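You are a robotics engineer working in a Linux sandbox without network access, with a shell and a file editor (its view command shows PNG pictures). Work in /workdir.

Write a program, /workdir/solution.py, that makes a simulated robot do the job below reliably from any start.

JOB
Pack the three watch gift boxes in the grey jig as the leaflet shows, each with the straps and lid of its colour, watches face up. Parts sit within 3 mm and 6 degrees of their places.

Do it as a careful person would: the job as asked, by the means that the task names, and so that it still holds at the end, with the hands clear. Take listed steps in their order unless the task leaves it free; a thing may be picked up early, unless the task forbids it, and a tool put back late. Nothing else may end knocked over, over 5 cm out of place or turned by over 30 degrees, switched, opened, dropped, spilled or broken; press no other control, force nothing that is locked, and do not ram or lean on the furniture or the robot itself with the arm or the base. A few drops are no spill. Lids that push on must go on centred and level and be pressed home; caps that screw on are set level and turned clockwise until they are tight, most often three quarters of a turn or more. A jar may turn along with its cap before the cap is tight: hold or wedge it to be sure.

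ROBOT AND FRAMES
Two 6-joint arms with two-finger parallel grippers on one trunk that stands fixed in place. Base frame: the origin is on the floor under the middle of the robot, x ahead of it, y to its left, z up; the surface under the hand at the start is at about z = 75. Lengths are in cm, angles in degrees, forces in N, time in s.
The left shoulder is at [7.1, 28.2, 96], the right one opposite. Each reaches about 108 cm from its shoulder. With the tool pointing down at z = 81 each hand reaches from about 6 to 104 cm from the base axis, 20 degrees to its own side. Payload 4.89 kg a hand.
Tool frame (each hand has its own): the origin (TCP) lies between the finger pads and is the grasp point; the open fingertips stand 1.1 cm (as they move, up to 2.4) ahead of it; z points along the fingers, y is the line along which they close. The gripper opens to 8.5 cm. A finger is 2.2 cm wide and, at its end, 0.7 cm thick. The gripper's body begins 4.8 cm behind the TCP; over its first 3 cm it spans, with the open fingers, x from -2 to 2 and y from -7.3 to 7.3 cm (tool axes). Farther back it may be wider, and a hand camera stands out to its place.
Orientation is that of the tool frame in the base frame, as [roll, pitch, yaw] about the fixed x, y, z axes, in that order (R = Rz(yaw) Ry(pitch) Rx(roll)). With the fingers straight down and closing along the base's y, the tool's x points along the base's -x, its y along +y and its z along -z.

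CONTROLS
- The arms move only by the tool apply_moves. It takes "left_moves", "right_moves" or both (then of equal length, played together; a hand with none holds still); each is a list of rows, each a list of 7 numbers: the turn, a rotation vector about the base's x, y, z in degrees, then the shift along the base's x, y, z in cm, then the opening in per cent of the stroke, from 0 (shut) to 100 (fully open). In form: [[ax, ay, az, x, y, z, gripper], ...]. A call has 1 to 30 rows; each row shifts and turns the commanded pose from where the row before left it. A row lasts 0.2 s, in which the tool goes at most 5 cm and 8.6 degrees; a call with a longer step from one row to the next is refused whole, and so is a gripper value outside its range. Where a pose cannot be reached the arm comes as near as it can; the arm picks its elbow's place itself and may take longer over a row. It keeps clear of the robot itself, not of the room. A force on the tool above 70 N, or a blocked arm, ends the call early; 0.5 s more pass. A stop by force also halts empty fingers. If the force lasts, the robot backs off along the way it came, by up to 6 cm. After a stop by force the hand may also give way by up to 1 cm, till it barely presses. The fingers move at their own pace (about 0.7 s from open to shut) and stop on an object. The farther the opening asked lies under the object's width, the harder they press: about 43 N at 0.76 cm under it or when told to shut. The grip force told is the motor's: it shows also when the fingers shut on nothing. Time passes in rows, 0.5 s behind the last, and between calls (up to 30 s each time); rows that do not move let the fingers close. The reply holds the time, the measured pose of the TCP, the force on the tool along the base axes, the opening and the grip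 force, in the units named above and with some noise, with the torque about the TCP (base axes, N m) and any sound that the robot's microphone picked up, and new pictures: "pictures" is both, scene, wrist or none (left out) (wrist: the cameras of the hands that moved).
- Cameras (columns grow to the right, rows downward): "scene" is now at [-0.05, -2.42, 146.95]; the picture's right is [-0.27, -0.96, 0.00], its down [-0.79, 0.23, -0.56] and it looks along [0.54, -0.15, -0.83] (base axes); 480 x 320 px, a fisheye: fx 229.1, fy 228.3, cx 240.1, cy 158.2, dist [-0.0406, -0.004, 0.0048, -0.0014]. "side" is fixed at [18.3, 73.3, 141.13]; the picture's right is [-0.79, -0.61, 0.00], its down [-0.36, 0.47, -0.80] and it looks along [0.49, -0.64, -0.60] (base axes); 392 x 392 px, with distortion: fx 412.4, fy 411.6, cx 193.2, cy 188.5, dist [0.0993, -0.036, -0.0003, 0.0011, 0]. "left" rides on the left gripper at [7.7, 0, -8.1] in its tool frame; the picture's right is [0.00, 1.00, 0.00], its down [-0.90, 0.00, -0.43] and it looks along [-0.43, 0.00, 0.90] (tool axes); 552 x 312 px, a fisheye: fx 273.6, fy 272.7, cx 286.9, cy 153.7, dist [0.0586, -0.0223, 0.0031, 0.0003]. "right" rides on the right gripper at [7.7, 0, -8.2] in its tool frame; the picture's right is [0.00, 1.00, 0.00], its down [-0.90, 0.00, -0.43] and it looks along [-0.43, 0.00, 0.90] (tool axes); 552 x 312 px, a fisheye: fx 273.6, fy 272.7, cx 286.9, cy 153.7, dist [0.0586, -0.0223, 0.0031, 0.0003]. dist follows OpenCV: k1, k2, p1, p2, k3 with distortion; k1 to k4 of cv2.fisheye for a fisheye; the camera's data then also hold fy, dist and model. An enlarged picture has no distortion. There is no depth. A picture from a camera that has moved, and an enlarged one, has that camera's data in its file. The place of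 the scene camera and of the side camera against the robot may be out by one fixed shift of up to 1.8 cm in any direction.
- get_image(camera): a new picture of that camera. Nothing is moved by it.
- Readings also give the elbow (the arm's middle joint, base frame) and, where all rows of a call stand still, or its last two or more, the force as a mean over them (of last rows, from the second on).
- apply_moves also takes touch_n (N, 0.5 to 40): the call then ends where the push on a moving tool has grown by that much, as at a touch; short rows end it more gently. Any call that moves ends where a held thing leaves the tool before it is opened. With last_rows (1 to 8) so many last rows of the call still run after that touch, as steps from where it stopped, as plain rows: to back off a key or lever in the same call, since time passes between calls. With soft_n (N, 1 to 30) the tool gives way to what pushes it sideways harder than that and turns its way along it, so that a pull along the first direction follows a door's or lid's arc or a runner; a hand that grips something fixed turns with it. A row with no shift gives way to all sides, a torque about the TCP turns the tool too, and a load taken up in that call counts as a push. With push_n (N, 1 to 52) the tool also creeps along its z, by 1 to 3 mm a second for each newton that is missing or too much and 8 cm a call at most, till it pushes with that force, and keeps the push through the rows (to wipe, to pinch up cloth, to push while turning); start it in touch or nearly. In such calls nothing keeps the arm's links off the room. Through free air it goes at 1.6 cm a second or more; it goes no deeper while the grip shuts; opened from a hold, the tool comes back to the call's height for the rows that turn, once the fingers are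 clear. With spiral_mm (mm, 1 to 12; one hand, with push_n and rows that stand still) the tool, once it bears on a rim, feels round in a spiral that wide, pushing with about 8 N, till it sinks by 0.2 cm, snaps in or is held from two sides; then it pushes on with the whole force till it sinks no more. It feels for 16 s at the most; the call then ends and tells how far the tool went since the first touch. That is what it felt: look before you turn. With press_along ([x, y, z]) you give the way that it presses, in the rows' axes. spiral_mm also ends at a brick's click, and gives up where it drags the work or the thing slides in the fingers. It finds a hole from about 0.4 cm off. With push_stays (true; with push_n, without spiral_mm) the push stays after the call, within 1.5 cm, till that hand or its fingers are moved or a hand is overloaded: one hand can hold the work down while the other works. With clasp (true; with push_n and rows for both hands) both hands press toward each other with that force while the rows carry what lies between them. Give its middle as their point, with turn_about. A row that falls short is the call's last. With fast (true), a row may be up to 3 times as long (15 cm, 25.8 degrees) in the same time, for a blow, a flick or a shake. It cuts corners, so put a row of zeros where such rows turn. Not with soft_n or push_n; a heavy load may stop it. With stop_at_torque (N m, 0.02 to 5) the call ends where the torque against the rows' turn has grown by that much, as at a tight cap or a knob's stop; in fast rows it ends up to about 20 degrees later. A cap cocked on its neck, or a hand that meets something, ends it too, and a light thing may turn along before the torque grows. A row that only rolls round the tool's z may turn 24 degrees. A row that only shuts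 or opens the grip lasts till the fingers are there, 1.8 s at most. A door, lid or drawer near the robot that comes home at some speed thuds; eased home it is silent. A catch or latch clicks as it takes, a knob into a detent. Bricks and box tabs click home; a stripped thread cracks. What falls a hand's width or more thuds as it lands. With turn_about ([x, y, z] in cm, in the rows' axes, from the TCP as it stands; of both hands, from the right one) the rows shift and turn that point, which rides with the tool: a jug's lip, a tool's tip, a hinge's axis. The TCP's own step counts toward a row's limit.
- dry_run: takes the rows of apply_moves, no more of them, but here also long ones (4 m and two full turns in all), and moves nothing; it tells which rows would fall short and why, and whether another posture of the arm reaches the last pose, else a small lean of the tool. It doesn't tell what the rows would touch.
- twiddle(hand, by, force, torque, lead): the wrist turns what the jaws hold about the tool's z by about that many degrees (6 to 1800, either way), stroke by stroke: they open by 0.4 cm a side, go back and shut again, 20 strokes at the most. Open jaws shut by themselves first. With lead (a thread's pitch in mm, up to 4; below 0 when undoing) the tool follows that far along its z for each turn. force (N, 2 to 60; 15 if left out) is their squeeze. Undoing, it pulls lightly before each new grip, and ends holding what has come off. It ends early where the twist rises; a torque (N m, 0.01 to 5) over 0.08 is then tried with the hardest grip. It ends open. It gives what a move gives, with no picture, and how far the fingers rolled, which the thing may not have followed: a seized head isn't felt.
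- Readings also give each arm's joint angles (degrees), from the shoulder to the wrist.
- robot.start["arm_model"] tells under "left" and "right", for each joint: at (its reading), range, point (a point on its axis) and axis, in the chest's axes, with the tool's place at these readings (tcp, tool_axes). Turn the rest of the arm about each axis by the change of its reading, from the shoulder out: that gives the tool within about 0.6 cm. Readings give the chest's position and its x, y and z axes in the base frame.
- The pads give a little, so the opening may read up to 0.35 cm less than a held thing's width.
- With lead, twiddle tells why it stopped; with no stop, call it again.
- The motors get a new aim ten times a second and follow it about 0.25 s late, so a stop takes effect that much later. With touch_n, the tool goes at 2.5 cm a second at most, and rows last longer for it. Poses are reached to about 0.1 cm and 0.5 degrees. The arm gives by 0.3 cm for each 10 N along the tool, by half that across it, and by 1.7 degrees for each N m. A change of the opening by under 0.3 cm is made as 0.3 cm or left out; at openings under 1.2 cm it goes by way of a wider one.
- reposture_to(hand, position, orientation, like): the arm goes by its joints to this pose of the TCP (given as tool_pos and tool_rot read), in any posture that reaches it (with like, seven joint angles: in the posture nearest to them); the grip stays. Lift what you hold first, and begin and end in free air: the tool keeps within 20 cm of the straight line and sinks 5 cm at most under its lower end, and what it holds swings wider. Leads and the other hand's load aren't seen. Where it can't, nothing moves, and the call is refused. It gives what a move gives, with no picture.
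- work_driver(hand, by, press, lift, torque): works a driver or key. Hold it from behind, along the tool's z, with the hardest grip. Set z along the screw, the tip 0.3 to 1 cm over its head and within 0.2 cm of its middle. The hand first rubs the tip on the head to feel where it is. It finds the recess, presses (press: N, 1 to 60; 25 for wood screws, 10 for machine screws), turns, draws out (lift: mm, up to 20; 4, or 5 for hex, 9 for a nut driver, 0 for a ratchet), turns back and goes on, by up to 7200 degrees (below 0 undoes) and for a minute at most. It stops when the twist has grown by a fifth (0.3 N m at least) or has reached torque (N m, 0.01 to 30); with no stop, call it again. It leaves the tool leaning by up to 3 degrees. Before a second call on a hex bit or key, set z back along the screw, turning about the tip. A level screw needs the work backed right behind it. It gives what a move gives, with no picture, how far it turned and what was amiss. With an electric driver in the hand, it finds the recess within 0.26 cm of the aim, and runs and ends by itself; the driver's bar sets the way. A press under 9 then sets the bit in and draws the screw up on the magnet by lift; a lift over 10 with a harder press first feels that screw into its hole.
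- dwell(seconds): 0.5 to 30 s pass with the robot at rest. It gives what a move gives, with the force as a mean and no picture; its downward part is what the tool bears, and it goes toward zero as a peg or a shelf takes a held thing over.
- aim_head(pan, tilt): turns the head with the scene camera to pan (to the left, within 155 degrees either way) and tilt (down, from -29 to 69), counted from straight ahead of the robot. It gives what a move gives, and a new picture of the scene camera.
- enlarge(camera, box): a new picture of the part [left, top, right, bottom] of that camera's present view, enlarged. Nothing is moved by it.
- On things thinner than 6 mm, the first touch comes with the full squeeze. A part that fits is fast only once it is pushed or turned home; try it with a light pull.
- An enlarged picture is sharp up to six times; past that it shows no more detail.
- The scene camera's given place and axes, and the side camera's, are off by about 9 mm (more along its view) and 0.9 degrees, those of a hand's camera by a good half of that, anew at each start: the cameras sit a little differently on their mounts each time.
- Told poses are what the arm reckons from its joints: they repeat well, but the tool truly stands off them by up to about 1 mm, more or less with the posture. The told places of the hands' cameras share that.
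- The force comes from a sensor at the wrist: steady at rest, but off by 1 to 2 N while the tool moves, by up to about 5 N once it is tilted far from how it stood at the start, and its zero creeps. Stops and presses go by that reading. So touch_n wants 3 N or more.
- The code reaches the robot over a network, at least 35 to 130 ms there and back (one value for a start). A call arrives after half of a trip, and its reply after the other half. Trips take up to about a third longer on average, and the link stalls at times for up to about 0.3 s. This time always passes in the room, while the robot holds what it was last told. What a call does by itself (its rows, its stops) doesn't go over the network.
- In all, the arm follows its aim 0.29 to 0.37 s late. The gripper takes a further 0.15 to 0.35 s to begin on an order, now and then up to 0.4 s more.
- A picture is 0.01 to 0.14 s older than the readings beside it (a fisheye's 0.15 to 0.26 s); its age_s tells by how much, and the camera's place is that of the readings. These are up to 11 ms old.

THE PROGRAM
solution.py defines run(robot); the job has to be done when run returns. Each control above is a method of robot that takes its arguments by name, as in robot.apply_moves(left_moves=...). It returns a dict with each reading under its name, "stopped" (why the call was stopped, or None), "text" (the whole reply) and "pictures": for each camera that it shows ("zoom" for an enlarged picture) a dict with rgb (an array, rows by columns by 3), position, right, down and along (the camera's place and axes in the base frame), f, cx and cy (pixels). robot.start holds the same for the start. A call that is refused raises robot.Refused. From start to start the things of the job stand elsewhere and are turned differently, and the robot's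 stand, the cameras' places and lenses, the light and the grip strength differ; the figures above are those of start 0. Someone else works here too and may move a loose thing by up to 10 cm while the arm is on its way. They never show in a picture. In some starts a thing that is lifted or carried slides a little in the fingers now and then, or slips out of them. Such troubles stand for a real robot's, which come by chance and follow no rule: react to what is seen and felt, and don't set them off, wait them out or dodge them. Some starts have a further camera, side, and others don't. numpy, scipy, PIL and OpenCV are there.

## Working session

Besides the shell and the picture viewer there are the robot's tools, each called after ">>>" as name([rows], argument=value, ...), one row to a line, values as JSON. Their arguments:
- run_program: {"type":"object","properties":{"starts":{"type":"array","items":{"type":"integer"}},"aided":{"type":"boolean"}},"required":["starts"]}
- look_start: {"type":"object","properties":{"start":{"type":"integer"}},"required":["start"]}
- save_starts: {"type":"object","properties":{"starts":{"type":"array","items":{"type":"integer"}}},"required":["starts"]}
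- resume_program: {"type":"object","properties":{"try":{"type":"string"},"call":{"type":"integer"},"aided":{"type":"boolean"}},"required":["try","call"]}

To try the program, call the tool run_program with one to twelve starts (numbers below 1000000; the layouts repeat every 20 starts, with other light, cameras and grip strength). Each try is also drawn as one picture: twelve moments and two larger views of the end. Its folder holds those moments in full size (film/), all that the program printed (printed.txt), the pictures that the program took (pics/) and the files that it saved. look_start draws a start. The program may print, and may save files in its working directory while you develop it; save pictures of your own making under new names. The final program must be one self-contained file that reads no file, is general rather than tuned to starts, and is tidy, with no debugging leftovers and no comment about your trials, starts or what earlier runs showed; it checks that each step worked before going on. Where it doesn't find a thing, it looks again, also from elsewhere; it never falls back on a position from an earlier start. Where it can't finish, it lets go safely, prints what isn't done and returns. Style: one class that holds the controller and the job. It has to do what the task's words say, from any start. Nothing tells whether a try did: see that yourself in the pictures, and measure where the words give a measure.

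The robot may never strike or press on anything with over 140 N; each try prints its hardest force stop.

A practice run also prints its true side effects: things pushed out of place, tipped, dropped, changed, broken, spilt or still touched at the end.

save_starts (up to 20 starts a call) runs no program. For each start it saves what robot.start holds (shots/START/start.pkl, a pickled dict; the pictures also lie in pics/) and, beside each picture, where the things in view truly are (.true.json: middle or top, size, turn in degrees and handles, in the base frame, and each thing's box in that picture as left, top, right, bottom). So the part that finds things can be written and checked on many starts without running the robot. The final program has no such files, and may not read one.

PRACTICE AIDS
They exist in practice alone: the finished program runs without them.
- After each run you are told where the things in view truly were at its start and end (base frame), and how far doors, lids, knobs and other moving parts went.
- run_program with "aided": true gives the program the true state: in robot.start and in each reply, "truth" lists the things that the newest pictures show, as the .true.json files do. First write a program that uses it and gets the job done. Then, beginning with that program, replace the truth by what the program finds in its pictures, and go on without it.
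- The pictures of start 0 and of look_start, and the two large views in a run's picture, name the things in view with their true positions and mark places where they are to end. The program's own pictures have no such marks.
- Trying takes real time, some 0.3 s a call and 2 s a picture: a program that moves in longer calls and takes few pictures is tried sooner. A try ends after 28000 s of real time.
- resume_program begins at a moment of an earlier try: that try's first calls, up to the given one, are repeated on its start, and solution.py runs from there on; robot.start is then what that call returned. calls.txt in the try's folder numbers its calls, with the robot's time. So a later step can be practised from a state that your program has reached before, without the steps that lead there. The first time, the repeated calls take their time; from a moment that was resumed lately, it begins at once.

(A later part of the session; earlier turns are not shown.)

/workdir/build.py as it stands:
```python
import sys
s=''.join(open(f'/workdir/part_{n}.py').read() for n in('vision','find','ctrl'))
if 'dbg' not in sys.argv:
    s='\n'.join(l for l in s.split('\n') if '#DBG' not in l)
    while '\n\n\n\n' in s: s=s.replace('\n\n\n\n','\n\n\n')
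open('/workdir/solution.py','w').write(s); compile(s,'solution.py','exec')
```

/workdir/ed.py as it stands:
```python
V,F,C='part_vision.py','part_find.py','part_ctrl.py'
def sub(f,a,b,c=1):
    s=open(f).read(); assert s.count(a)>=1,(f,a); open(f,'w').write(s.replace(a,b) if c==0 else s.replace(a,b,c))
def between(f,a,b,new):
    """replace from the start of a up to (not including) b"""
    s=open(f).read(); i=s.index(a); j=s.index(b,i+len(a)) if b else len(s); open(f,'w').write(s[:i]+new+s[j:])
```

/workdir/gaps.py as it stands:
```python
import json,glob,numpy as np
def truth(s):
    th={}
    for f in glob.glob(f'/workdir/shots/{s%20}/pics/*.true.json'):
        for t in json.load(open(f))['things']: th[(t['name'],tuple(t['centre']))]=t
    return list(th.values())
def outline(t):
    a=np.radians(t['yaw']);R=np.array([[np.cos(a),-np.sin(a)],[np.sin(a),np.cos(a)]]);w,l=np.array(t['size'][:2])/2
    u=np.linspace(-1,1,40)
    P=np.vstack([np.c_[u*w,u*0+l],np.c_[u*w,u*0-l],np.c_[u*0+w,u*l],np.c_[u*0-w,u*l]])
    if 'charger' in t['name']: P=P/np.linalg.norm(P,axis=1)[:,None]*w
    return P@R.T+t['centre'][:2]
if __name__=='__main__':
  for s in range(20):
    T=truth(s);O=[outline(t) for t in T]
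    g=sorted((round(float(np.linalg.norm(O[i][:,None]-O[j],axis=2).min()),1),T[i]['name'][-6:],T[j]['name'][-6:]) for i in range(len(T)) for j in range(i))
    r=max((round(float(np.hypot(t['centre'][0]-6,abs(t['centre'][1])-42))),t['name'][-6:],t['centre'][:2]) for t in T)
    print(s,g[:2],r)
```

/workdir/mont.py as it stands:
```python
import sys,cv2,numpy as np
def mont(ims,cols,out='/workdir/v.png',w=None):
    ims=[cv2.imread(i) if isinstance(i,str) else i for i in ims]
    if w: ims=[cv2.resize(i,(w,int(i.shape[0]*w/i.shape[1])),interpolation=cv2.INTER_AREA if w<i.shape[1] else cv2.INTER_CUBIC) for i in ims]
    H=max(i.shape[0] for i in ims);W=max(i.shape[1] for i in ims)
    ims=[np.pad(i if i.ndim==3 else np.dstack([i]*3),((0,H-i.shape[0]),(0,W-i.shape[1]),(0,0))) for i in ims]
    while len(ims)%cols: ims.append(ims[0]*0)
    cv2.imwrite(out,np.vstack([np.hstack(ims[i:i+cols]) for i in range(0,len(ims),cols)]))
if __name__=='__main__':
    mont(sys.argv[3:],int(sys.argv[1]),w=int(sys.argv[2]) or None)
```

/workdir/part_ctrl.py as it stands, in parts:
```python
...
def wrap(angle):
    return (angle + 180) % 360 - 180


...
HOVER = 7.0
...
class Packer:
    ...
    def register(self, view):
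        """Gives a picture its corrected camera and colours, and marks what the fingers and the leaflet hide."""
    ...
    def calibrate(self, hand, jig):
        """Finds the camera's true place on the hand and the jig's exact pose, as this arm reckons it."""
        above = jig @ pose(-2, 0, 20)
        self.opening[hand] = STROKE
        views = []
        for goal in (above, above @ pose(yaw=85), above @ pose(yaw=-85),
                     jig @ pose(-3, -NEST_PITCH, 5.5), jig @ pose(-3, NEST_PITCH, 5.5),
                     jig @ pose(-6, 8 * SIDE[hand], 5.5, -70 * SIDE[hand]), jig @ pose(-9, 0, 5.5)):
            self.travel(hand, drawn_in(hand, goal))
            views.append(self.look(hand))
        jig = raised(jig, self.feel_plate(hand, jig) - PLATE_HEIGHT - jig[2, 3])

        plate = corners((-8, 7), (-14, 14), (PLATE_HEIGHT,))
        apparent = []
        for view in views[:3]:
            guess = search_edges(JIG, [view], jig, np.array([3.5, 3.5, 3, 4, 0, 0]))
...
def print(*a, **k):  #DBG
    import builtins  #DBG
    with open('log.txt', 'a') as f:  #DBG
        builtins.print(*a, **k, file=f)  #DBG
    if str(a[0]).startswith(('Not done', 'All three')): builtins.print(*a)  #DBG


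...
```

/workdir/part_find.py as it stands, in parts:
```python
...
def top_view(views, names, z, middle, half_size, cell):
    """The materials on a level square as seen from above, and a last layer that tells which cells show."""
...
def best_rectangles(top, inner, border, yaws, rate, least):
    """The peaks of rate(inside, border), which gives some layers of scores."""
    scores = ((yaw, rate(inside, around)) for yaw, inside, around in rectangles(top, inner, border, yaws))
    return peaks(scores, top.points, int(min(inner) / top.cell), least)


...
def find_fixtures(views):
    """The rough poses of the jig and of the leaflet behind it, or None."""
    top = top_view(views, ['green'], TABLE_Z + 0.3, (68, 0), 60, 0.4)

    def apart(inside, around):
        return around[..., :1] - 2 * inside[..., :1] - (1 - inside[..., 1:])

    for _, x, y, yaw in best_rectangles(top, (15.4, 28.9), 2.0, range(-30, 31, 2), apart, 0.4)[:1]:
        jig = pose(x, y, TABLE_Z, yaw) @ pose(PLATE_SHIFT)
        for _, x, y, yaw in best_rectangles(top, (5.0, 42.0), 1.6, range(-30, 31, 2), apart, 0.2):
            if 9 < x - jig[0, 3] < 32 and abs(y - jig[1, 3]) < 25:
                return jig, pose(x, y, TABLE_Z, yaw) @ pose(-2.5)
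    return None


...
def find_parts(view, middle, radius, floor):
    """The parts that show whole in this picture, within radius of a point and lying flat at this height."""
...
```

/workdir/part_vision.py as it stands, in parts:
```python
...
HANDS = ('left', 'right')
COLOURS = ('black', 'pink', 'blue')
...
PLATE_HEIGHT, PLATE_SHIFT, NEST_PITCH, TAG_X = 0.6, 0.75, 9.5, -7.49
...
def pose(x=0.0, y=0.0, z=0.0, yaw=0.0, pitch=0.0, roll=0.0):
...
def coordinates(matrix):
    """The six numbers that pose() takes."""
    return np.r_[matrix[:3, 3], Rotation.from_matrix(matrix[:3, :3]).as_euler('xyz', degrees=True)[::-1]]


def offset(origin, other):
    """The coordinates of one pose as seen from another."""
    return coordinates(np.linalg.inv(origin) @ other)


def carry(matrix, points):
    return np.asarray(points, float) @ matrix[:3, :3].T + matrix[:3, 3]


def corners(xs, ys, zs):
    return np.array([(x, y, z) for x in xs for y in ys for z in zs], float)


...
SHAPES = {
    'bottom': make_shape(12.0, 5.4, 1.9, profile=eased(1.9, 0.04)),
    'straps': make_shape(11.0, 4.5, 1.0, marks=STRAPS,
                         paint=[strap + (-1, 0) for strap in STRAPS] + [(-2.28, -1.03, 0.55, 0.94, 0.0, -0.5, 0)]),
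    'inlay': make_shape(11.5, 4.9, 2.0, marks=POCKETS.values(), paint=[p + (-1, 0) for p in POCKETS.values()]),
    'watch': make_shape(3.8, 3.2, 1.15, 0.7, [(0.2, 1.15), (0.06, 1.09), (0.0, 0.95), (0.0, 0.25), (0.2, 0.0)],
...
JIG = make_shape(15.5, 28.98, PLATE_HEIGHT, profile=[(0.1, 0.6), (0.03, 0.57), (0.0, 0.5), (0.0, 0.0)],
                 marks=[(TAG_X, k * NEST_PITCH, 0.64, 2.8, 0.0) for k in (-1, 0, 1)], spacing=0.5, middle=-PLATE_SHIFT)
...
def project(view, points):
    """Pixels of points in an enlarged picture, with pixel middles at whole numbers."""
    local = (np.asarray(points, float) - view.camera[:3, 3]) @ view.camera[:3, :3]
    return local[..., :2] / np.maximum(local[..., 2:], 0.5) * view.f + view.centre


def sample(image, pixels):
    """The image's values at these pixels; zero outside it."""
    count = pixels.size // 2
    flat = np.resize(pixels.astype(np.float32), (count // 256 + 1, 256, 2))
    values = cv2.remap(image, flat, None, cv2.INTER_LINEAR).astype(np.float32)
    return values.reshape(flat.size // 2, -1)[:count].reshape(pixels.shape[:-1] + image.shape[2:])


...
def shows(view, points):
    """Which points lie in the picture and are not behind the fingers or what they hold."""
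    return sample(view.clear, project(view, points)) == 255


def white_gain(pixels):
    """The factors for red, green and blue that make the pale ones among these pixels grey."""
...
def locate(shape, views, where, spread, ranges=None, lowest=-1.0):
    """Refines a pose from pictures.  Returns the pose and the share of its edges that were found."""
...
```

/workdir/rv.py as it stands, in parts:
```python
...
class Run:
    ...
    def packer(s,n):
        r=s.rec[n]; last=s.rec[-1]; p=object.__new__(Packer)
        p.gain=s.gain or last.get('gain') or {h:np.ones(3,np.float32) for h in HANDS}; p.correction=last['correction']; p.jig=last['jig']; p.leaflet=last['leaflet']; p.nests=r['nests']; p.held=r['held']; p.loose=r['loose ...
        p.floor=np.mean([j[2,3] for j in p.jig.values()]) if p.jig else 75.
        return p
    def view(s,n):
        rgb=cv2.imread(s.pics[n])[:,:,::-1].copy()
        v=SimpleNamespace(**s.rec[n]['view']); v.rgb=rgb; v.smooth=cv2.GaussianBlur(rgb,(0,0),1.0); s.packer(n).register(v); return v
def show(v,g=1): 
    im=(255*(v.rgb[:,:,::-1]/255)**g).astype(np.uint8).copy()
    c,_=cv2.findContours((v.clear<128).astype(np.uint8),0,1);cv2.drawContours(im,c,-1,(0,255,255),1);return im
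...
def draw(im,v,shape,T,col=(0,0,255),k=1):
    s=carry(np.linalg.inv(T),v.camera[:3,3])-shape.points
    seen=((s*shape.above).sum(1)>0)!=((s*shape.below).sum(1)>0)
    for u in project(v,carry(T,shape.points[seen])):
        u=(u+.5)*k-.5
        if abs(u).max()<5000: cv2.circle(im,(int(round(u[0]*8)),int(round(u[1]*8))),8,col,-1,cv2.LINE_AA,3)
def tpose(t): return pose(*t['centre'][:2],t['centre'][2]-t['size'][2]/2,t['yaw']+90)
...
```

>>> run_program(starts=[104,106,107,108,110,112], aided=true)

```text
start 104: the program ran to its end; ended at 220 s after 103 calls; force stops 0; side effects: none; picture: runs/013_start104/film.png
truly, at the start (base frame, cm): black box bottom middle [54.0, 42.8, 75.9], turned -81.0 degrees; black strap pack middle [54.4, -39.9, 75.5], turned -93.0 degrees; brown box inlay middle [71.8, -11.8, 76.0], turned -77.0 degrees; finished smartwatch middle [71.7, 28.8, 75.6], turned -7.0 degrees; round white charger middle [42.8, 41.4, 75.5], turned -123.0 degrees; black box lid middle [70.6, 58.2, 76.2], turned -107.0 degrees; pink box bottom middle [50.6, 58.2, 75.9], turned 84.0 degrees; pink strap pack middle [56.0, -11.2, 75.5], turned -87.0 degrees; brown box inlay middle [69.2, -20.7, 76.0], turned -89.0 degrees; finished smartwatch middle [68.3, 37.4, 75.6], turned 169.0 degrees; round white charger middle [55.3, 18.7, 75.5], turned 47.0 degrees; pink box lid middle [87.2, 32.9, 76.2], turned -149.0 degrees; blue box bottom middle [51.5, 32.6, 75.9], turned -75.0 degrees; blue strap pack middle [54.4, -20.5, 75.5], turned 122.0 degrees; brown box inlay middle [73.8, -38.4, 76.0], turned -148.0 degrees; finished smartwatch middle [54.1, 5.5, 75.6], turned 37.0 degrees
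truly, at the end (base frame, cm): black box bottom middle [54.0, 42.8, 75.9], turned -81.0 degrees; black strap pack middle [54.4, -39.9, 75.5], turned -93.0 degrees; brown box inlay middle [71.8, -11.8, 76.0], turned -77.0 degrees; finished smartwatch middle [71.7, 28.8, 75.6], turned -7.0 degrees; round white charger middle [42.8, 41.4, 75.5], turned -123.0 degrees; black box lid middle [70.6, 58.2, 76.2], turned -107.0 degrees; pink box bottom middle [50.6, 58.2, 75.9], turned 84.0 degrees; pink strap pack middle [56.0, -11.2, 75.5], turned -87.0 degrees; brown box inlay middle [69.2, -20.7, 76.0], turned -89.0 degrees; finished smartwatch middle [68.3, 37.4, 75.6], turned 169.0 degrees; round white charger middle [55.3, 18.7, 75.5], turned 47.0 degrees; pink box lid middle [87.2, 32.9, 76.2], turned -149.0 degrees; blue box bottom middle [51.5, 32.6, 75.9], turned -75.0 degrees; blue strap pack middle [54.4, -20.5, 75.5], turned 122.0 degrees; brown box inlay middle [73.8, -38.4, 76.0], turned -148.0 degrees; finished smartwatch middle [54.1, 5.5, 75.6], turned 37.0 degrees

start 106: the program ran to its end; ended at 225 s after 105 calls; force stops 0; side effects: none; picture: runs/013_start106/film.png
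truly, at the start (base frame, cm): black box bottom middle [58.5, 33.0, 75.9], turned -17.0 degrees; black strap pack middle [49.4, -45.7, 75.5], turned 120.0 degrees; brown box inlay middle [71.8, -22.3, 76.0], turned -116.0 degrees; finished smartwatch middle [82.1, -5.6, 75.6], turned 85.0 degrees; round white charger middle [44.9, 41.9, 75.5], turned -94.0 degrees; black box lid middle [79.3, 41.5, 76.2], turned -122.0 degrees; pink box bottom middle [53.5, 50.2, 75.9], turned 13.0 degrees; pink strap pack middle [49.2, -15.0, 75.5], turned 92.0 degrees; brown box inlay middle [79.6, -37.4, 76.0], turned 75.0 degrees; finished smartwatch middle [53.5, -8.3, 75.6], turned 160.0 degrees; round white charger middle [42.9, 16.2, 75.5], turned 118.0 degrees; pink box lid middle [77.5, 20.5, 76.2], turned -93.0 degrees; blue box bottom middle [51.6, 17.4, 75.9], turned 166.0 degrees; blue strap pack middle [51.3, -33.9, 75.5], turned -135.0 degrees; brown box inlay middle [65.9, -41.1, 76.0], turned 137.0 degrees; finished smartwatch middle [57.4, -24.8, 75.6], turned -178.0 degrees
truly, at the end (base frame, cm): black box bottom middle [58.5, 33.0, 75.9], turned -17.0 degrees; black strap pack middle [49.4, -45.7, 75.5], turned 120.0 degrees; brown box inlay middle [71.8, -22.3, 76.0], turned -116.0 degrees; finished smartwatch middle [82.1, -5.6, 75.6], turned 85.0 degrees; round white charger middle [44.9, 41.9, 75.5], turned -94.0 degrees; black box lid middle [79.3, 41.5, 76.2], turned -122.0 degrees; pink box bottom middle [53.5, 50.2, 75.9], turned 13.0 degrees; pink strap pack middle [49.2, -15.0, 75.5], turned 92.0 degrees; brown box inlay middle [79.6, -37.4, 76.0], turned 75.0 degrees; finished smartwatch middle [53.5, -8.3, 75.6], turned 160.0 degrees;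 round white charger middle [42.9, 16.2, 75.5], turned 118.0 degrees; pink box lid middle [77.5, 20.5, 76.2], turned -93.0 degrees; blue box bottom middle [51.6, 17.4, 75.9], turned 166.0 degrees; blue strap pack middle [51.3, -33.9, 75.5], turned -135.0 degrees; brown box inlay middle [65.9, -41.1, 76.0], turned 137.0 degrees; finished smartwatch middle [57.4, -24.8, 75.6], turned -178.0 degrees

start 107: the program ran to its end; ended at 222 s after 103 calls; force stops 0; side effects: none; picture: runs/013_start107/film.png
truly, at the start (base frame, cm): black box bottom middle [57.3, 22.0, 75.9], turned 171.0 degrees; black strap pack middle [44.9, -45.4, 75.5], turned 60.0 degrees; brown box inlay middle [63.1, -33.6, 76.0], turned -16.0 degrees; finished smartwatch middle [53.3, 10.7, 75.6], turned -6.0 degrees; round white charger middle [39.7, 21.0, 75.5], turned 126.0 degrees; black box lid middle [62.4, 37.5, 76.2], turned 91.0 degrees; pink box bottom middle [43.0, 33.6, 75.9], turned -131.0 degrees; pink strap pack middle [37.8, -33.4, 75.5], turned -132.0 degrees; brown box inlay middle [67.2, -60.8, 76.0], turned -123.0 degrees; finished smartwatch middle [39.8, -7.2, 75.6], turned 117.0 degrees; round white charger middle [44.3, -12.9, 75.5], turned -92.0 degrees; pink box lid middle [69.3, 10.8, 76.2], turned 15.0 degrees; blue box bottom middle [40.4, 8.6, 75.9], turned -119.0 degrees; blue strap pack middle [49.1, -61.4, 75.5], turned -98.0 degrees; brown box inlay middle [61.1, -45.5, 76.0], turned 90.0 degrees; finished smartwatch middle [70.2, -3.1, 75.6], turned 3.0 degrees
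truly, at the end (base frame, cm): black box bottom middle [57.3, 22.0, 75.9], turned 171.0 degrees; black strap pack middle [44.9, -45.4, 75.5], turned 60.0 degrees; brown box inlay middle [63.1, -33.6, 76.0], turned -16.0 degrees; finished smartwatch middle [53.3, 10.7, 75.6], turned -6.0 degrees; round white charger middle [39.7, 21.0, 75.5], turned 126.0 degrees; black box lid middle [62.4, 37.5, 76.2], turned 91.0 degrees; pink box bottom middle [43.0, 33.6, 75.9], turned -131.0 degrees; pink strap pack middle [37.8, -33.4, 75.5], turned -132.0 degrees; brown box inlay middle [67.2, -60.8, 76.0], turned -123.0 degrees; finished smartwatch middle [39.8, -7.2, 75.6], turned 117.0 degrees; round white charger middle [45.7, -4.9, 75.5], turned -91.0 degrees; pink box lid middle [69.3, 10.8, 76.2], turned 15.0 degrees; blue box bottom middle [40.4, 8.6, 75.9], turned -119.0 degrees; blue strap pack middle [49.1, -61.4, 75.5], turned -98.0 degrees; brown box inlay middle [61.1, -45.5, 76.0], turned 90.0 degrees; finished smartwatch middle [70.2, -3.1, 75.6], turned 3.0 degrees

start 108: the program ran to its end; ended at 218 s after 103 calls; force stops 0; side effects: none; picture: runs/013_start108/film.png
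truly, at the start (base frame, cm): black box bottom middle [76.5, 38.2, 75.9], turned -104.0 degrees; black strap pack middle [58.8, -48.5, 75.5], turned 177.0 degrees; brown box inlay middle [77.7, -30.7, 76.0], turned 8.0 degrees; finished smartwatch middle [49.5, 11.2, 75.6], turned 99.0 degrees; round white charger middle [56.3, -24.4, 75.5], turned -76.0 degrees; black box lid middle [59.8, 36.7, 76.2], turned 96.0 degrees; pink box bottom middle [47.4, 28.6, 75.9], turned 1.0 degrees; pink strap pack middle [63.5, -31.9, 75.5], turned -78.0 degrees; brown box inlay middle [68.8, -43.0, 76.0], turned -93.0 degrees; finished smartwatch middle [78.9, -13.0, 75.6], turned 100.0 degrees; round white charger middle [59.4, 12.7, 75.5], turned 71.0 degrees; pink box lid middle [74.8, 11.8, 76.2], turned -114.0 degrees; blue box bottom middle [49.7, -5.9, 75.9], turned 27.0 degrees; blue strap pack middle [49.0, -39.5, 75.5], turned -90.0 degrees; brown box inlay middle [77.9, -54.6, 76.0], turned 147.0 degrees; finished smartwatch middle [78.5, -19.5, 75.6], turned 19.0 degrees
truly, at the end (base frame, cm): black box bottom middle [76.5, 38.2, 75.9], turned -104.0 degrees; black strap pack middle [58.8, -48.5, 75.5], turned 177.0 degrees; brown box inlay middle [77.7, -30.7, 76.0], turned 8.0 degrees; finished smartwatch middle [49.5, 11.2, 75.6], turned 99.0 degrees; round white charger middle [56.3, -24.4, 75.5], turned -76.0 degrees; black box lid middle [59.8, 36.7, 76.2], turned 96.0 degrees; pink box bottom middle [47.4, 28.6, 75.9], turned 1.0 degrees; pink strap pack middle [63.5, -31.9, 75.5], turned -78.0 degrees; brown box inlay middle [68.8, -43.0, 76.0], turned -93.0 degrees; finished smartwatch middle [78.9, -13.0, 75.6], turned 100.0 degrees; round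 white charger middle [59.4, 12.7, 75.5], turned 71.0 degrees; pink box lid middle [74.8, 11.8, 76.2], turned -114.0 degrees; blue box bottom middle [49.7, -5.9, 75.9], turned 27.0 degrees; blue strap pack middle [49.0, -39.5, 75.5], turned -90.0 degrees; brown box inlay middle [77.9, -54.6, 76.0], turned 147.0 degrees; finished smartwatch middle [78.5, -19.5, 75.6], turned 19.0 degrees

start 110: the program ran to its end; ended at 216 s after 104 calls; force stops 0; side effects: none; picture: runs/013_start110/film.png
truly, at the start (base frame, cm): black box bottom middle [36.3, 41.9, 75.9], turned 20.0 degrees; black strap pack middle [51.9, -48.3, 75.5], turned -52.0 degrees; brown box inlay middle [68.9, -17.4, 76.0], turned -78.0 degrees; finished smartwatch middle [44.8, 15.2, 75.6], turned 11.0 degrees; round white charger middle [36.7, 10.1, 75.5], turned -23.0 degrees; black box lid middle [62.9, 53.3, 76.2], turned 136.0 degrees; pink box bottom middle [43.8, 55.6, 75.9], turned -104.0 degrees; pink strap pack middle [39.7, -14.3, 75.5], turned 20.0 degrees; brown box inlay middle [54.5, -24.0, 76.0], turned 112.0 degrees; finished smartwatch middle [39.1, 0.0, 75.6], turned -152.0 degrees; round white charger middle [32.2, 0.1, 75.5], turned -116.0 degrees; pink box lid middle [55.8, 26.3, 76.2], turned 86.0 degrees; blue box bottom middle [38.4, 26.8, 75.9], turned 155.0 degrees; blue strap pack middle [39.3, -32.8, 75.5], turned 113.0 degrees; brown box inlay middle [71.1, -42.6, 76.0], turned 18.0 degrees; finished smartwatch middle [46.1, -3.6, 75.6], turned -75.0 degrees
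truly, at the end (base frame, cm): black box bottom middle [36.3, 41.9, 75.9], turned 20.0 degrees; black strap pack middle [51.9, -48.3, 75.5], turned -52.0 degrees; brown box inlay middle [68.9, -17.4, 76.0], turned -78.0 degrees; finished smartwatch middle [44.8, 15.2, 75.6], turned 11.0 degrees; round white charger middle [36.7, 10.1, 75.5], turned -23.0 degrees; black box lid middle [62.9, 53.3, 76.2], turned 136.0 degrees; pink box bottom middle [43.8, 55.6, 75.9], turned -104.0 degrees; pink strap pack middle [39.7, -14.3, 75.5], turned 20.0 degrees; brown box inlay middle [54.5, -24.0, 76.0], turned 112.0 degrees; finished smartwatch middle [39.1, 0.0, 75.6], turned -152.0 degrees; round white charger middle [32.2, 0.1, 75.5], turned -116.0 degrees; pink box lid middle [55.8, 26.3, 76.2], turned 86.0 degrees; blue box bottom middle [38.4, 26.8, 75.9], turned 155.0 degrees; blue strap pack middle [39.3, -32.8, 75.5], turned 113.0 degrees; brown box inlay middle [71.1, -42.6, 76.0], turned 18.0 degrees; finished smartwatch middle [46.1, -3.6, 75.6], turned -75.0 degrees

start 112: the program ran to its end; ended at 223 s after 104 calls; force stops 0; side effects: none; picture: runs/013_start112/film.png
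truly, at the start (base frame, cm): black box bottom middle [51.7, 25.7, 75.9], turned -90.0 degrees; black strap pack middle [44.0, -48.4, 75.5], turned 120.0 degrees; brown box inlay middle [73.1, -2.6, 76.0], turned -175.0 degrees; finished smartwatch middle [48.0, 7.9, 75.6], turned -133.0 degrees; round white charger middle [40.6, 6.5, 75.5], turned -108.0 degrees; black box lid middle [60.8, 39.3, 76.2], turned -175.0 degrees; pink box bottom middle [46.8, 37.7, 75.9], turned 71.0 degrees; pink strap pack middle [46.3, -32.5, 75.5], turned 8.0 degrees; brown box inlay middle [71.5, -37.1, 76.0], turned -88.0 degrees; finished smartwatch middle [44.4, -3.8, 75.6], turned 18.0 degrees; round white charger middle [73.3, -14.9, 75.5], turned -51.0 degrees; pink box lid middle [68.3, 17.4, 76.2], turned -100.0 degrees; blue box bottom middle [47.3, 15.4, 75.9], turned -90.0 degrees; blue strap pack middle [57.6, -36.3, 75.5], turned 117.0 degrees; brown box inlay middle [60.1, -48.9, 76.0], turned -111.0 degrees; finished smartwatch middle [51.1, -19.1, 75.6], turned -17.0 degrees
truly, at the end (base frame, cm): black box bottom middle [51.7, 25.7, 75.9], turned -90.0 degrees; black strap pack middle [44.0, -48.4, 75.5], turned 120.0 degrees; brown box inlay middle [73.1, -2.6, 76.0], turned -175.0 degrees; finished smartwatch middle [48.0, 7.9, 75.6], turned -133.0 degrees; round white charger middle [40.6, 6.5, 75.5], turned -108.0 degrees; black box lid middle [60.8, 39.3, 76.2], turned -175.0 degrees; pink box bottom middle [46.8, 37.7, 75.9], turned 71.0 degrees; pink strap pack middle [46.3, -32.5, 75.5], turned 8.0 degrees; brown box inlay middle [71.5, -37.1, 76.0], turned -88.0 degrees; finished smartwatch middle [44.4, -3.8, 75.6], turned 18.0 degrees; round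 white charger middle [73.3, -14.9, 75.5], turned -51.0 degrees; pink box lid middle [68.3, 17.4, 76.2], turned -100.0 degrees; blue box bottom middle [47.3, 15.4, 75.9], turned -90.0 degrees; blue strap pack middle [57.6, -36.3, 75.5], turned 117.0 degrees; brown box inlay middle [60.1, -48.9, 76.0], turned -111.0 degrees; finished smartwatch middle [51.1, -19.1, 75.6], turned -17.0 degrees
```

```bash
cd /workdir; for d in runs/013*; do echo $d; sed 's/ *\[v[0-9]*\]//g' $d/log.txt | grep -v "HOVER.*(0, 0, 0)\|HOVER.*(180, 0, 0)\|^gain\|HOVER charger.*, 0, 0)" | cut -c1-100; grep -c HOVER $d/log.txt; done
cat > t2.py <<'E'
from rv import *
for name in sorted(glob.glob('runs/01[13]*')+glob.glob('runs/00[89]*')):
    R=Run(name[5:]); vs=[]
    if len(R)<13: continue
    for n in range(1,13):
        v=R.view(n); p=R.packer(n); p.correction={h:np.eye(4) for h in HANDS}; p.leaflet=None; p.register(v); vs.append(v)
    top=top_view(vs,['green'],75.3,(68,0),60,.4)
    apart=lambda inside,around: around[..., :1] - 2 * inside[..., :1] - (1 - inside[..., 1:])
    L=R.rec[-1]['leaflet']
    def lead(inside, around): return around[..., :1]/np.maximum(around[...,1:],.5) - 2 * inside[..., :1] - (inside[..., 1:]<.5)
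    c=carry(L,(2.5,0,0))
    print(name,[len(best_rectangles(top, (15.4, 28.9), 2.0, range(-30, 31, 2), apart, l)) for l in (.3,.5,.7,.8)],coordinates(L)[[0,1,3]],
      [[np.round([x-c[0],y-c[1],a],1).tolist() for _,x,y,a in best_rectangles(top, (5.0, 42.0), 1.6, range(-30, 31, 2), lead, l) if abs(x-c[0])<12 and abs(y-c[1])<25][:2] for l in (.2,.4)])
E
python3 t2.py
```

```text
runs/013_start104
fixtures [67.5  9.6 75.   0.   0.   0. ] [82.7 -1.2 75.   0.   0.   0. ]
calibration right [-0.48  0.85  0.93 -0.15  0.48 -0.02 -0.02  0.29  0.03] 0.87 [67.53  9.89 75.01  0
calibration left [ 0.18  0.16 -0.22  0.29  0.08  0.18 -0.08  0.24  0.05] 0.86 [67.47  9.84 74.97  0.
leaflet [82.8 -1.  75.   1.3  0.   0. ] 18 lidblu(70,48) lidpin(87,33) inl(74,-39) inl(72,-12) cha(5
18
runs/013_start106
fixtures [67.5  0.4 75.   0.   0.   0. ] [87.1 -0.9 75.   2.   0.   0. ]
calibration right [-0.47 -0.13  0.78  0.44  0.01  0.09 -0.14 -0.45 -0.01] 0.87 [67.41 -0.05 74.99 -0
calibration left [-0.21 -0.11 -0.51  0.27 -0.43 -0.38 -0.17 -0.33  0.01] 0.89 [67.38  0.07 74.95  0.
leaflet [87.1 -1.4 75.   1.9  0.   0. ] 18 lidblu(72,29) lidpin(77,21) inl(79,-37) inl(72,-22) strpi
18
runs/013_start107
fixtures [ 57.5 -10.   75.    0.    0.    0. ] [77.1 -5.8 75.   4.   0.   0. ]
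calibration right [-0.    0.09  0.47  0.12  0.25  0.36 -0.11  0.05 -0.01] 0.88 [57.44 -9.95 75.   -0
calibration left [ 0.11 -0.09  0.09 -0.09 -0.02 -0.24 -0.13  0.09  0.07] 0.87 [57.42 -9.91 75.01  0.
leaflet [76.9 -5.8 75.   2.8  0.   0. ] 19 lidblu(69,26) inl(63,-33) lidpin(69,11) inl(61,-45) cha(4
18
runs/013_start108
fixtures [ 67.9 -10.4  75.    0.    0.    0. ] [84.3 -8.4 75.   0.   0.   0. ]
calibration right [ 0.27 -0.62 -0.46  0.39  0.45  0.13 -0.54  0.47  0.02] 0.86 [67.41 -9.93 75.    0
calibration left [-0.04 -0.33  0.15 -0.02 -0.11  0.32 -0.57  0.56  0.06] 0.87 [67.38 -9.84 74.87  0.
leaflet [83.5 -8.7 74.9  0.2  0.   0. ] 18 lidblu(76,25) lidpin(75,12) inl(78,-55) inl(69,-43) cha(5
18
runs/013_start110
fixtures [57.5  4.8 75.   0.   0.   0. ] [77.1 10.7 75.   2.   0.   0. ]
calibration right [ 0.38  0.24  0.56 -0.4   0.02  0.28  0.18  0.15 -0.1 ] 0.85 [57.73  4.95 75.01 -0
calibration left [ 0.22 -0.07  0.7   0.06 -0.3  -0.12 -0.05  0.06  0.07] 0.89 [57.5   4.86 74.97  0.
leaflet [76.9 10.8 75.   1.9  0.   0. ] 18 lidpin(56,26) lidblu(59,39) inl(71,-43) cha(37,10) inl(55
18
runs/013_start112
fixtures [61.9 -4.8 75.   0.   0.   0. ] [79.5 -8.5 75.   2.   0.   0. ]
calibration right [-0.12  0.55  0.15 -0.01 -0.02  0.26  0.45 -0.06  0.08] 0.83 [62.4  -4.86 75.05  0
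calibration left [-0.48 -0.07  0.7   0.24  0.64 -0.15  0.55 -0.12 -0.02] 0.89 [62.5  -4.92 74.96 -0.
leaflet [79.6 -8.5 75.   3.4  0.   0. ] 18 lidpin(68,18) lidblu(68,28) cha(73,-15) inl(71,-37) inl(7
18
runs/008_start1 [8, 1, 1, 1] [79.52 -8.35  1.73] [[[-0.0, -0.5, 2.0]], [[-0.0, -0.5, 2.0]]]
runs/009_start2 [4, 1, 1, 0] [ 81.32 -11.31   3.1 ] [[[-0.2, -0.0, 2.0]], [[-0.2, -0.0, 2.0]]]
runs/011_start3 [7, 1, 1, 1] [92.91 -1.56  1.33] [[[-0.2, 0.3, 2.0]], [[-0.2, 0.3, 2.0]]]
runs/011_start5 [4, 1, 1, 1] [98.24 -6.48  1.84] [[[-0.3, -0.4, 0.0], [-0.3, -7.6, 0.0]], [[-0.3, -0.4, 0.0]]]
runs/013_start104 [5, 1, 1, 1] [82.85 -0.99  1.28] [[[-0.1, -0.3, 0.0]], [[-0.1, -0.3, 0.0]]]
runs/013_start106 [5, 1, 1, 1] [87.07 -1.43  1.92] [[[0.0, 0.5, 2.0]], [[0.0, 0.5, 2.0]]]
runs/013_start107 [3, 1, 1, 1] [76.88 -5.78  2.81] [[[0.2, 0.1, 4.0]], [[0.2, 0.1, 4.0]]]
runs/013_start108 [31, 1, 1, 1] [83.47 -8.75  0.22] [[[0.8, 0.3, 0.0]], [[0.8, 0.3, 0.0]]]
runs/013_start110 [3, 1, 1, 1] [76.89 10.78  1.91] [[[0.2, -0.1, 2.0]], [[0.2, -0.1, 2.0]]]
runs/013_start112 [17, 1, 1, 1] [79.56 -8.54  3.39] [[[-0.1, -0.0, 2.0]], [[-0.1, -0.0, 2.0]]]
```

```bash
cd /workdir && python3 - <<'E'
from ed import *
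between(F,"    def apart(inside, around):","    for _, x, y, yaw in best_rectangles(top, (15.4","""    def like_jig(inside, around):
        return around[..., :1] - 2 * inside[..., :1] - (1 - inside[..., 1:])

    def like_leaflet(inside, around):
        return around[..., :1] / np.maximum(around[..., 1:], 0.5) - 2 * inside[..., :1] - (inside[..., 1:] < 0.5)

""")
sub(F,"range(-30, 31, 2), apart, 0.4)","range(-30, 31, 2), like_jig, 0.45)")
sub(F,"range(-30, 31, 2), apart, 0.2)","range(-30, 31, 2), like_leaflet, 0.2)")
E
python3 build.py dbg; cat > t2.py <<'E'
from rv import *
for name in ('013_start110','013_start108'):
  R=Run(name)
  for n in range(13,27):
    v=R.view(n); p=R.packer(n); w,s=locate(JIG,[v],p.jig[v.name],(.3,.3,.3,1,0,0))
    print('  jig',n,v.name,offset(p.jig[v.name],w)[:4],round(s,2),offset(p.jig[v.name],v.hand)[:4])
R=Run('013_start110'); ims=[]
for n in range(13,20):
    v=R.view(n); im=show(v); draw(im,v,JIG,R.packer(n).jig[v.name]); ims.append(im)
mont(ims[:1]+ims[2:],3)
E
python3 t2.py
```

```text
  jig 13 right [ 0.01  0.02  0.   -0.  ] 0.9 [-2.27 -0.14 20.04  0.22]
  jig 14 right [ 0.01 -0.04  0.06 -0.01] 0.9 [-2.13 -0.32 19.99 85.23]
  jig 15 right [-0.    0.05  0.05  0.03] 0.92 [ -2.01  -0.15  20.   -84.86]
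  jig 16 right [ 0.02 -0.04 -0.05 -0.03] 0.83 [-3.14 -9.77  5.5  -0.07]
  jig 17 right [ 0.01  0.01 -0.04  0.02] 0.82 [-3.11  9.43  5.5  -0.11]
  jig 18 right [-0.01  0.   -0.03  0.01] 0.87 [-6.22 -8.32  5.62 70.24]
  jig 19 right [ 0.14 -0.02 -0.21  0.02] 0.74 [-9.09 -0.21  5.5   0.05]
  jig 20 left [-0.01 -0.02 -0.   -0.02] 0.94 [-1.98 -0.12 20.04 -0.1 ]
  jig 21 left [ 0.    0.03  0.03 -0.01] 0.95 [-2.02 -0.22 20.08 84.75]
  jig 22 left [0.01 0.   0.02 0.05] 0.95 [ -1.82  -0.22  20.04 -84.84]
  jig 23 left [ 0.01  0.   -0.01 -0.04] 0.88 [-2.98 -9.54  5.57 -0.25]
  jig 24 left [ 0.02  0.02 -0.04  0.03] 0.84 [-2.94  9.36  5.49 -0.25]
  jig 25 left [-0.   -0.01 -0.05  0.03] 0.91 [ -5.85   7.72   5.61 -69.93]
  jig 26 left [ 0.07  0.02 -0.1  -0.05] 0.72 [-8.98 -0.05  5.56  0.01]
  jig 13 right [ 0.   -0.01  0.06 -0.01] 0.91 [-1.51 -0.52 20.02  0.29]
  jig 14 right [ 0.   -0.03  0.04 -0.03] 0.92 [-1.57 -0.38 20.01 84.59]
  jig 15 right [0.01 0.07 0.07 0.05] 0.93 [ -1.52  -0.53  20.05 -84.91]
  jig 16 right [ 0.02 -0.01 -0.03 -0.03] 0.84 [-2.46 -9.99  5.56  0.2 ]
  jig 17 right [ 0.02  0.01 -0.05  0.04] 0.82 [-2.49  9.01  5.54  0.17]
  jig 18 right [-0.    0.02 -0.03  0.01] 0.89 [-5.5  -8.37  5.52 69.95]
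  jig 19 right [ 0.   -0.   -0.05  0.02] 0.74 [-8.52 -0.54  5.56  0.01]
  jig 20 left [-0.   -0.03  0.04 -0.  ] 0.92 [-1.42 -0.53 20.08  0.15]
  jig 21 left [-0.01 -0.01  0.   -0.04] 0.94 [-1.34 -0.35 20.05 85.16]
  jig 22 left [0.01 0.01 0.02 0.06] 0.95 [ -1.62  -0.43  20.07 -84.91]
  jig 23 left [ 0.02  0.01 -0.04 -0.05] 0.89 [-2.46 -9.99  5.59  0.37]
  jig 24 left [ 0.01 -0.02 -0.04 -0.  ] 0.88 [-2.44  8.87  5.56 -0.21]
  jig 25 left [-0.01  0.04  0.02 -0.  ] 0.9 [ -5.61   7.53   5.54 -70.42]
  jig 26 left [ 0.06  0.   -0.08 -0.06] 0.76 [-8.4  -0.63  5.63  0.13]
```

View /workdir/v.png

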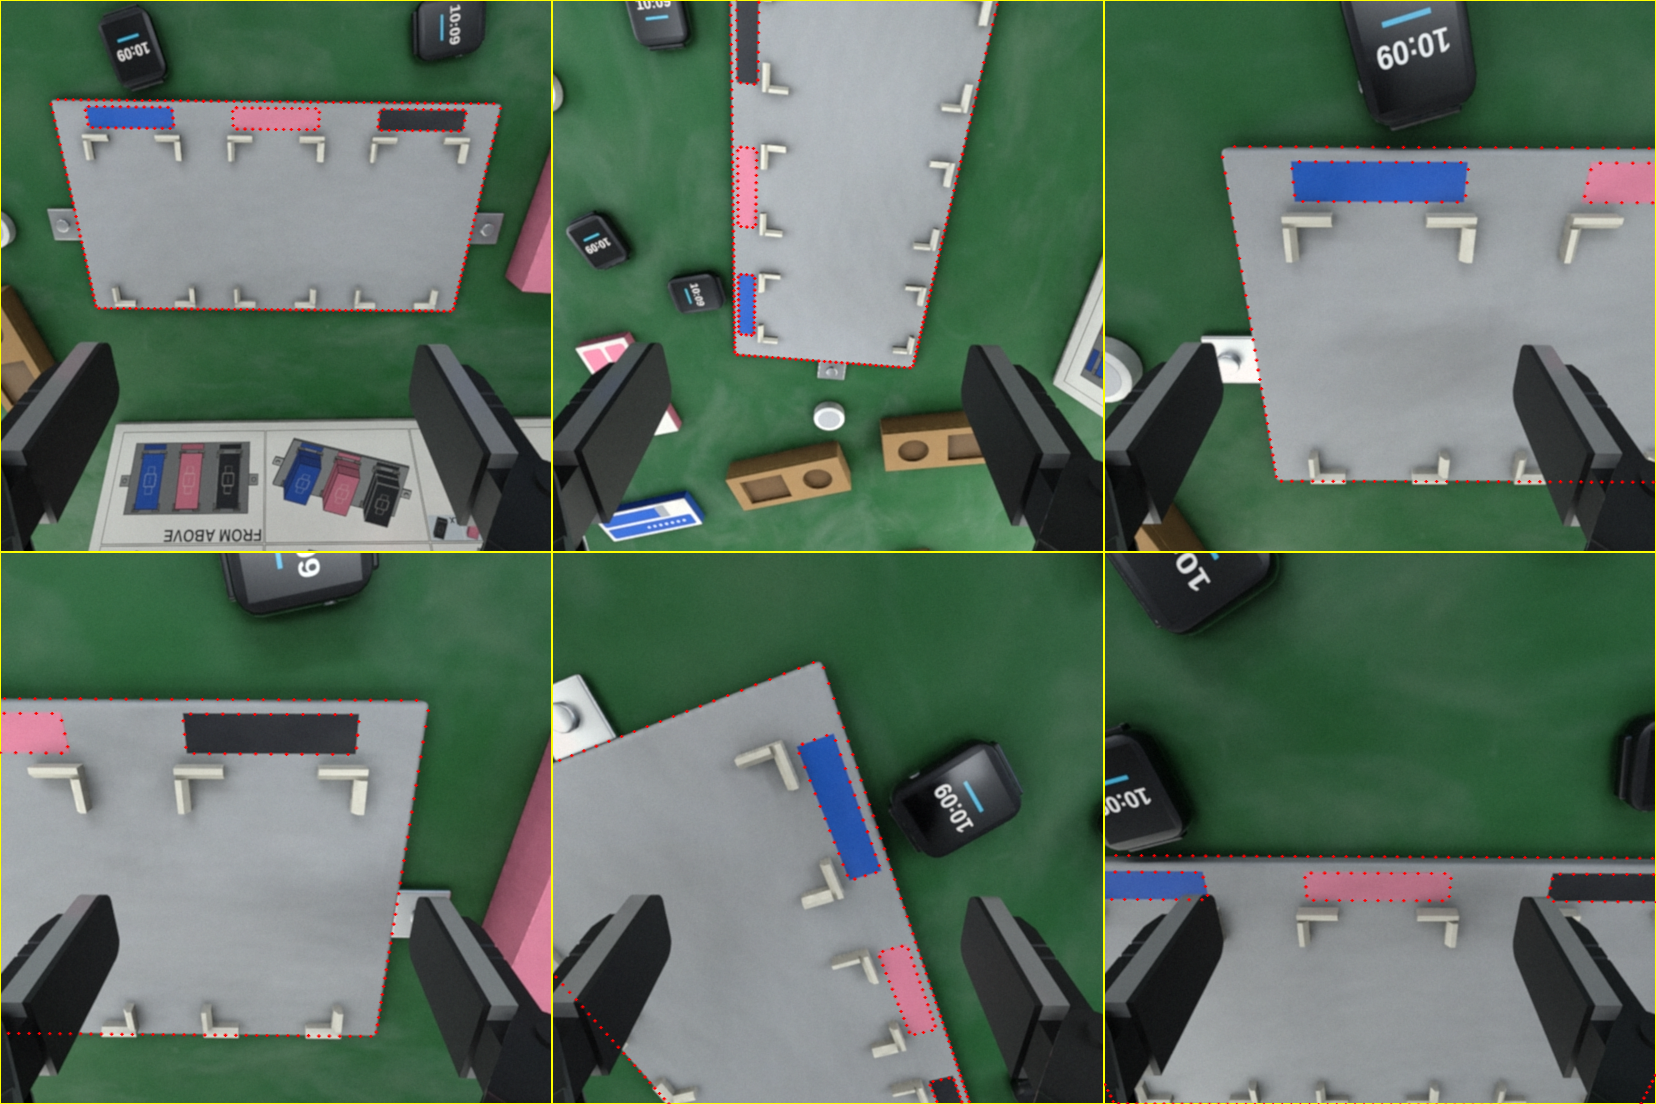

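```bash
cd /workdir && python3 - <<'E'
from ed import *
sub(C,", jig @ pose(-9, 0, 5.5)):","):")
E
python3 build.py dbg; cat > tour.py <<'E'
from rv import *
from gaps import truth
import re,ast,time
def hovers(R):
    out=[]
    for m in re.finditer(r'\[v(\d+)\] HOVER (\w+) (\[.*?\])',open(R.dir+'/log.txt').read()):
        n,kind,(x,y,z,yaw)=int(m[1]),m[2],ast.literal_eval(m[3])
        t=min(truth(R.start),key=lambda t:np.hypot(t['centre'][0]-x,t['centre'][1]-y))
        known=np.hypot(t['centre'][0]-x,t['centre'][1]-y)<1
        col=[c for c in COLOURS if c in t['name']] if known else ['blue']*(kind=='lid')
        out.append((n,kind,col[0] if col else None,pose(x,y,z,yaw)))
    return out
def one(name):
    R=Run(name); rows=[]
    for n,kind,col,T in hovers(R):
        v=R.view(n); p=R.packer(n); t0=time.time()
        f=[q for q in find_parts(v,T[:2,3],10,p.floor) if np.linalg.norm(q.pose[:2,3]-T[:2,3])<2]
        if not f or (f[0].kind,f[0].colour)!=(kind,col): print(name,n,kind,col,'MISS',[(q.kind,q.colour,round(q.score,2)) for q in f]); continue
        q=f[0]; w,s=locate(SHAPES[kind],[v],q.pose,(.2,.2,.3,kind!='charger',0,0))
        o=offset(T,w); o[3]=0 if kind=='charger' else wrap(o[3]*(2 if kind in('lid','bottom') else 1))
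        if abs(o[3])>4 or np.hypot(*o[:2])>.45: print(name,n,kind,col,'OFF',o[:4])
        rows.append((kind,col,w[2,3]-p.jig[v.name][2,3],q.support,q.match,time.time()-t0))
    return rows
if __name__=='__main__':
    from multiprocessing import Pool
    cv2.setNumThreads(1)
    with Pool(2) as P: rows=sum(P.map(one,[d[5:] for d in sorted(glob.glob('runs/'+(sys.argv[1:] or ['013'])[0]+'*'))]),[])
    for k in sorted({r[:2] for r in rows},key=str):
        a=np.array([r[2:] for r in rows if r[:2]==k]); print(k,len(a),'z %.2f+-%.2f'%(np.median(a[:,0]),a[:,0].std()),'support min %.2f med %.2f'%(a[:,1].min(),np.median(a[:,1])),'match min %.2f med %.2f'%(a[:,2].min(),np.median(a[:,2])),'%.1fs'%a[:,3].mean())
E
export OMP_NUM_THREADS=1 OPENBLAS_NUM_THREADS=1; python3 tour.py
```

```text
('bottom', 'black') 6 z -0.08+-0.07 support min 0.52 med 0.73 match min 0.68 med 0.70 0.4s
('bottom', 'blue') 6 z -0.03+-0.03 support min 0.93 med 0.95 match min 0.70 med 0.70 0.3s
('bottom', 'pink') 6 z 0.01+-0.03 support min 0.94 med 0.96 match min 0.67 med 0.69 0.3s
('charger', None) 17 z 0.06+-0.02 support min 0.64 med 0.88 match min 0.64 med 0.94 0.3s
('inlay', None) 18 z -0.02+-0.02 support min 0.71 med 0.82 match min 0.87 med 0.94 0.3s
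('lid', 'black') 6 z -0.07+-0.05 support min 0.60 med 0.70 match min 0.86 med 0.90 0.2s
('lid', 'blue') 6 z -0.03+-0.02 support min 0.93 med 0.95 match min 0.93 med 0.94 0.2s
('lid', 'pink') 6 z 0.00+-0.02 support min 0.91 med 0.97 match min 0.91 med 0.93 0.2s
('straps', 'black') 6 z -0.09+-0.02 support min 0.75 med 0.81 match min 0.93 med 0.93 0.3s
('straps', 'blue') 6 z -0.06+-0.02 support min 0.85 med 0.93 match min 0.92 med 0.94 0.3s
('straps', 'pink') 6 z -0.06+-0.01 support min 0.87 med 0.92 match min 0.93 med 0.93 0.4s
('watch', None) 18 z -0.04+-0.08 support min 0.47 med 0.71 match min 0.91 med 0.95 0.4s
```

```bash
cd /workdir && cat > t2.py <<'E'
from rv import *
from gaps import truth
from tour import hovers
def dark(v,kind,T):
    sh=SHAPES[kind]; P=carry(T,sh.face[::3,::3][sh.inside[::3,::3]]); ok=shows(v,P)
    if ok.mean()<.8: return None
    c=np.minimum(sample(v.smooth,project(v,P[ok]))*v.gain,255*v.gain.min()); c=c[c[:,1]<=np.percentile(c[:,1],40)]
    return np.median(c,0)
rows={}
for name in sorted(glob.glob('runs/01[13]*')+glob.glob('runs/00[89]*')):
    R=Run(name[5:])
    if R.rec[-1].get('gain') is None:
        g={}
        for h,cs in (('left',(18,19,20)),('right',(13,14,15))):
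            grey = carry(R.packer(20).jig[h], corners(np.linspace(-5, 5, 20), np.linspace(-13, 13, 40), (PLATE_HEIGHT,)))
            g[h]=white_gain(np.vstack([sample(v.rgb, project(v, grey[shows(v, grey)])) for v in map(R.view,cs)]))
        R.gain=g
    for n in range(1,len(R) if '013' in name else 23):
        v=R.view(n)
        for t in truth(R.start):
            k=[k for k in SHAPES if k[:5] in t['name']][0]
            if k in('watch','charger'): continue
            c=dark(v,k,tpose(t))
            if c is not None and np.linalg.norm(v.hand[:2,3]-t['centre'][:2])<28:
                l=np.log(c+8); rows.setdefault(t['name'],[]).append((*c,l[0]-l[1],l[2]-l[0],R.start,n))
for k,r in sorted(rows.items()):
    r=np.array(r); print(k,len(r),'rg',np.percentile(r[:,3],(0,2,50,98,100)),'br',np.percentile(r[:,4],(0,2,50,98,100)),'brightest',r[np.argsort(-r[:,1])[:2]].round(2).tolist())
E
python3 t2.py
```

```text
black box bottom 34 rg [-0.06 -0.05 -0.01  0.03  0.04] br [-0.03 -0.02  0.06  0.12  0.12] brightest [[34.84, 35.0, 37.17, -0.0, 0.05, 5.0, 6.0], [36.0, 34.39, 35.59, 0.04, -0.01, 104.0, 2.0]]
black box lid 33 rg [-0.07 -0.06 -0.01  0.03  0.03] br [0.01 0.01 0.07 0.15 0.16] brightest [[65.71, 69.0, 74.33, -0.04, 0.11, 5.0, 2.0], [62.72, 67.0, 72.32, -0.06, 0.13, 5.0, 3.0]]
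black strap pack 28 rg [-0.01 -0.    0.03  0.05  0.05] br [-0.06 -0.06 -0.01  0.06  0.07] brightest [[130.64, 128.77, 129.58, 0.01, -0.01, 5.0, 7.0], [98.22, 96.58, 99.21, 0.02, 0.01, 5.0, 8.0]]
blue box bottom 29 rg [-0.71 -0.7  -0.59 -0.47 -0.44] br [1.2  1.2  1.36 1.55 1.62] brightest [[45.79, 82.0, 173.78, -0.51, 1.22, 5.0, 6.0], [38.83, 81.0, 172.77, -0.64, 1.35, 5.0, 5.0]]
blue strap pack 35 rg [-0.83 -0.75 -0.54 -0.34 -0.26] br [0.52 0.66 1.14 1.39 1.49] brightest [[145.37, 191.14, 250.47, -0.26, 0.52, 5.0, 7.0], [116.88, 176.05, 250.47, -0.39, 0.73, 5.0, 8.0]]
brown box inlay 114 rg [0.14 0.17 0.26 0.29 0.3 ] br [-0.74 -0.73 -0.61 -0.38 -0.32] brightest [[219.04, 170.02, 116.42, 0.24, -0.6, 5.0, 9.0], [197.43, 159.95, 118.44, 0.2, -0.49, 5.0, 8.0]]
pink box bottom 30 rg [0.53 0.56 0.62 0.71 0.71] br [-0.49 -0.49 -0.42 -0.35 -0.33] brightest [[158.29, 90.0, 111.5, 0.53, -0.33, 5.0, 2.0], [157.29, 85.0, 107.48, 0.58, -0.36, 5.0, 1.0]]
pink box lid 38 rg [0.2  0.22 0.48 0.5  0.51] br [-0.35 -0.35 -0.33 -0.09 -0.07] brightest [[253.86, 199.0, 226.01, 0.24, -0.11, 5.0, 5.0], [238.16, 193.78, 220.42, 0.2, -0.07, 1.0, 5.0]]
pink strap pack 41 rg [0.   0.13 0.34 0.51 0.53] br [-0.38 -0.38 -0.21 -0.04  0.03] brightest [[243.59, 242.45, 250.47, 0.0, 0.03, 5.0, 9.0], [250.32, 209.95, 237.0, 0.17, -0.05, 112.0, 8.0]]
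```

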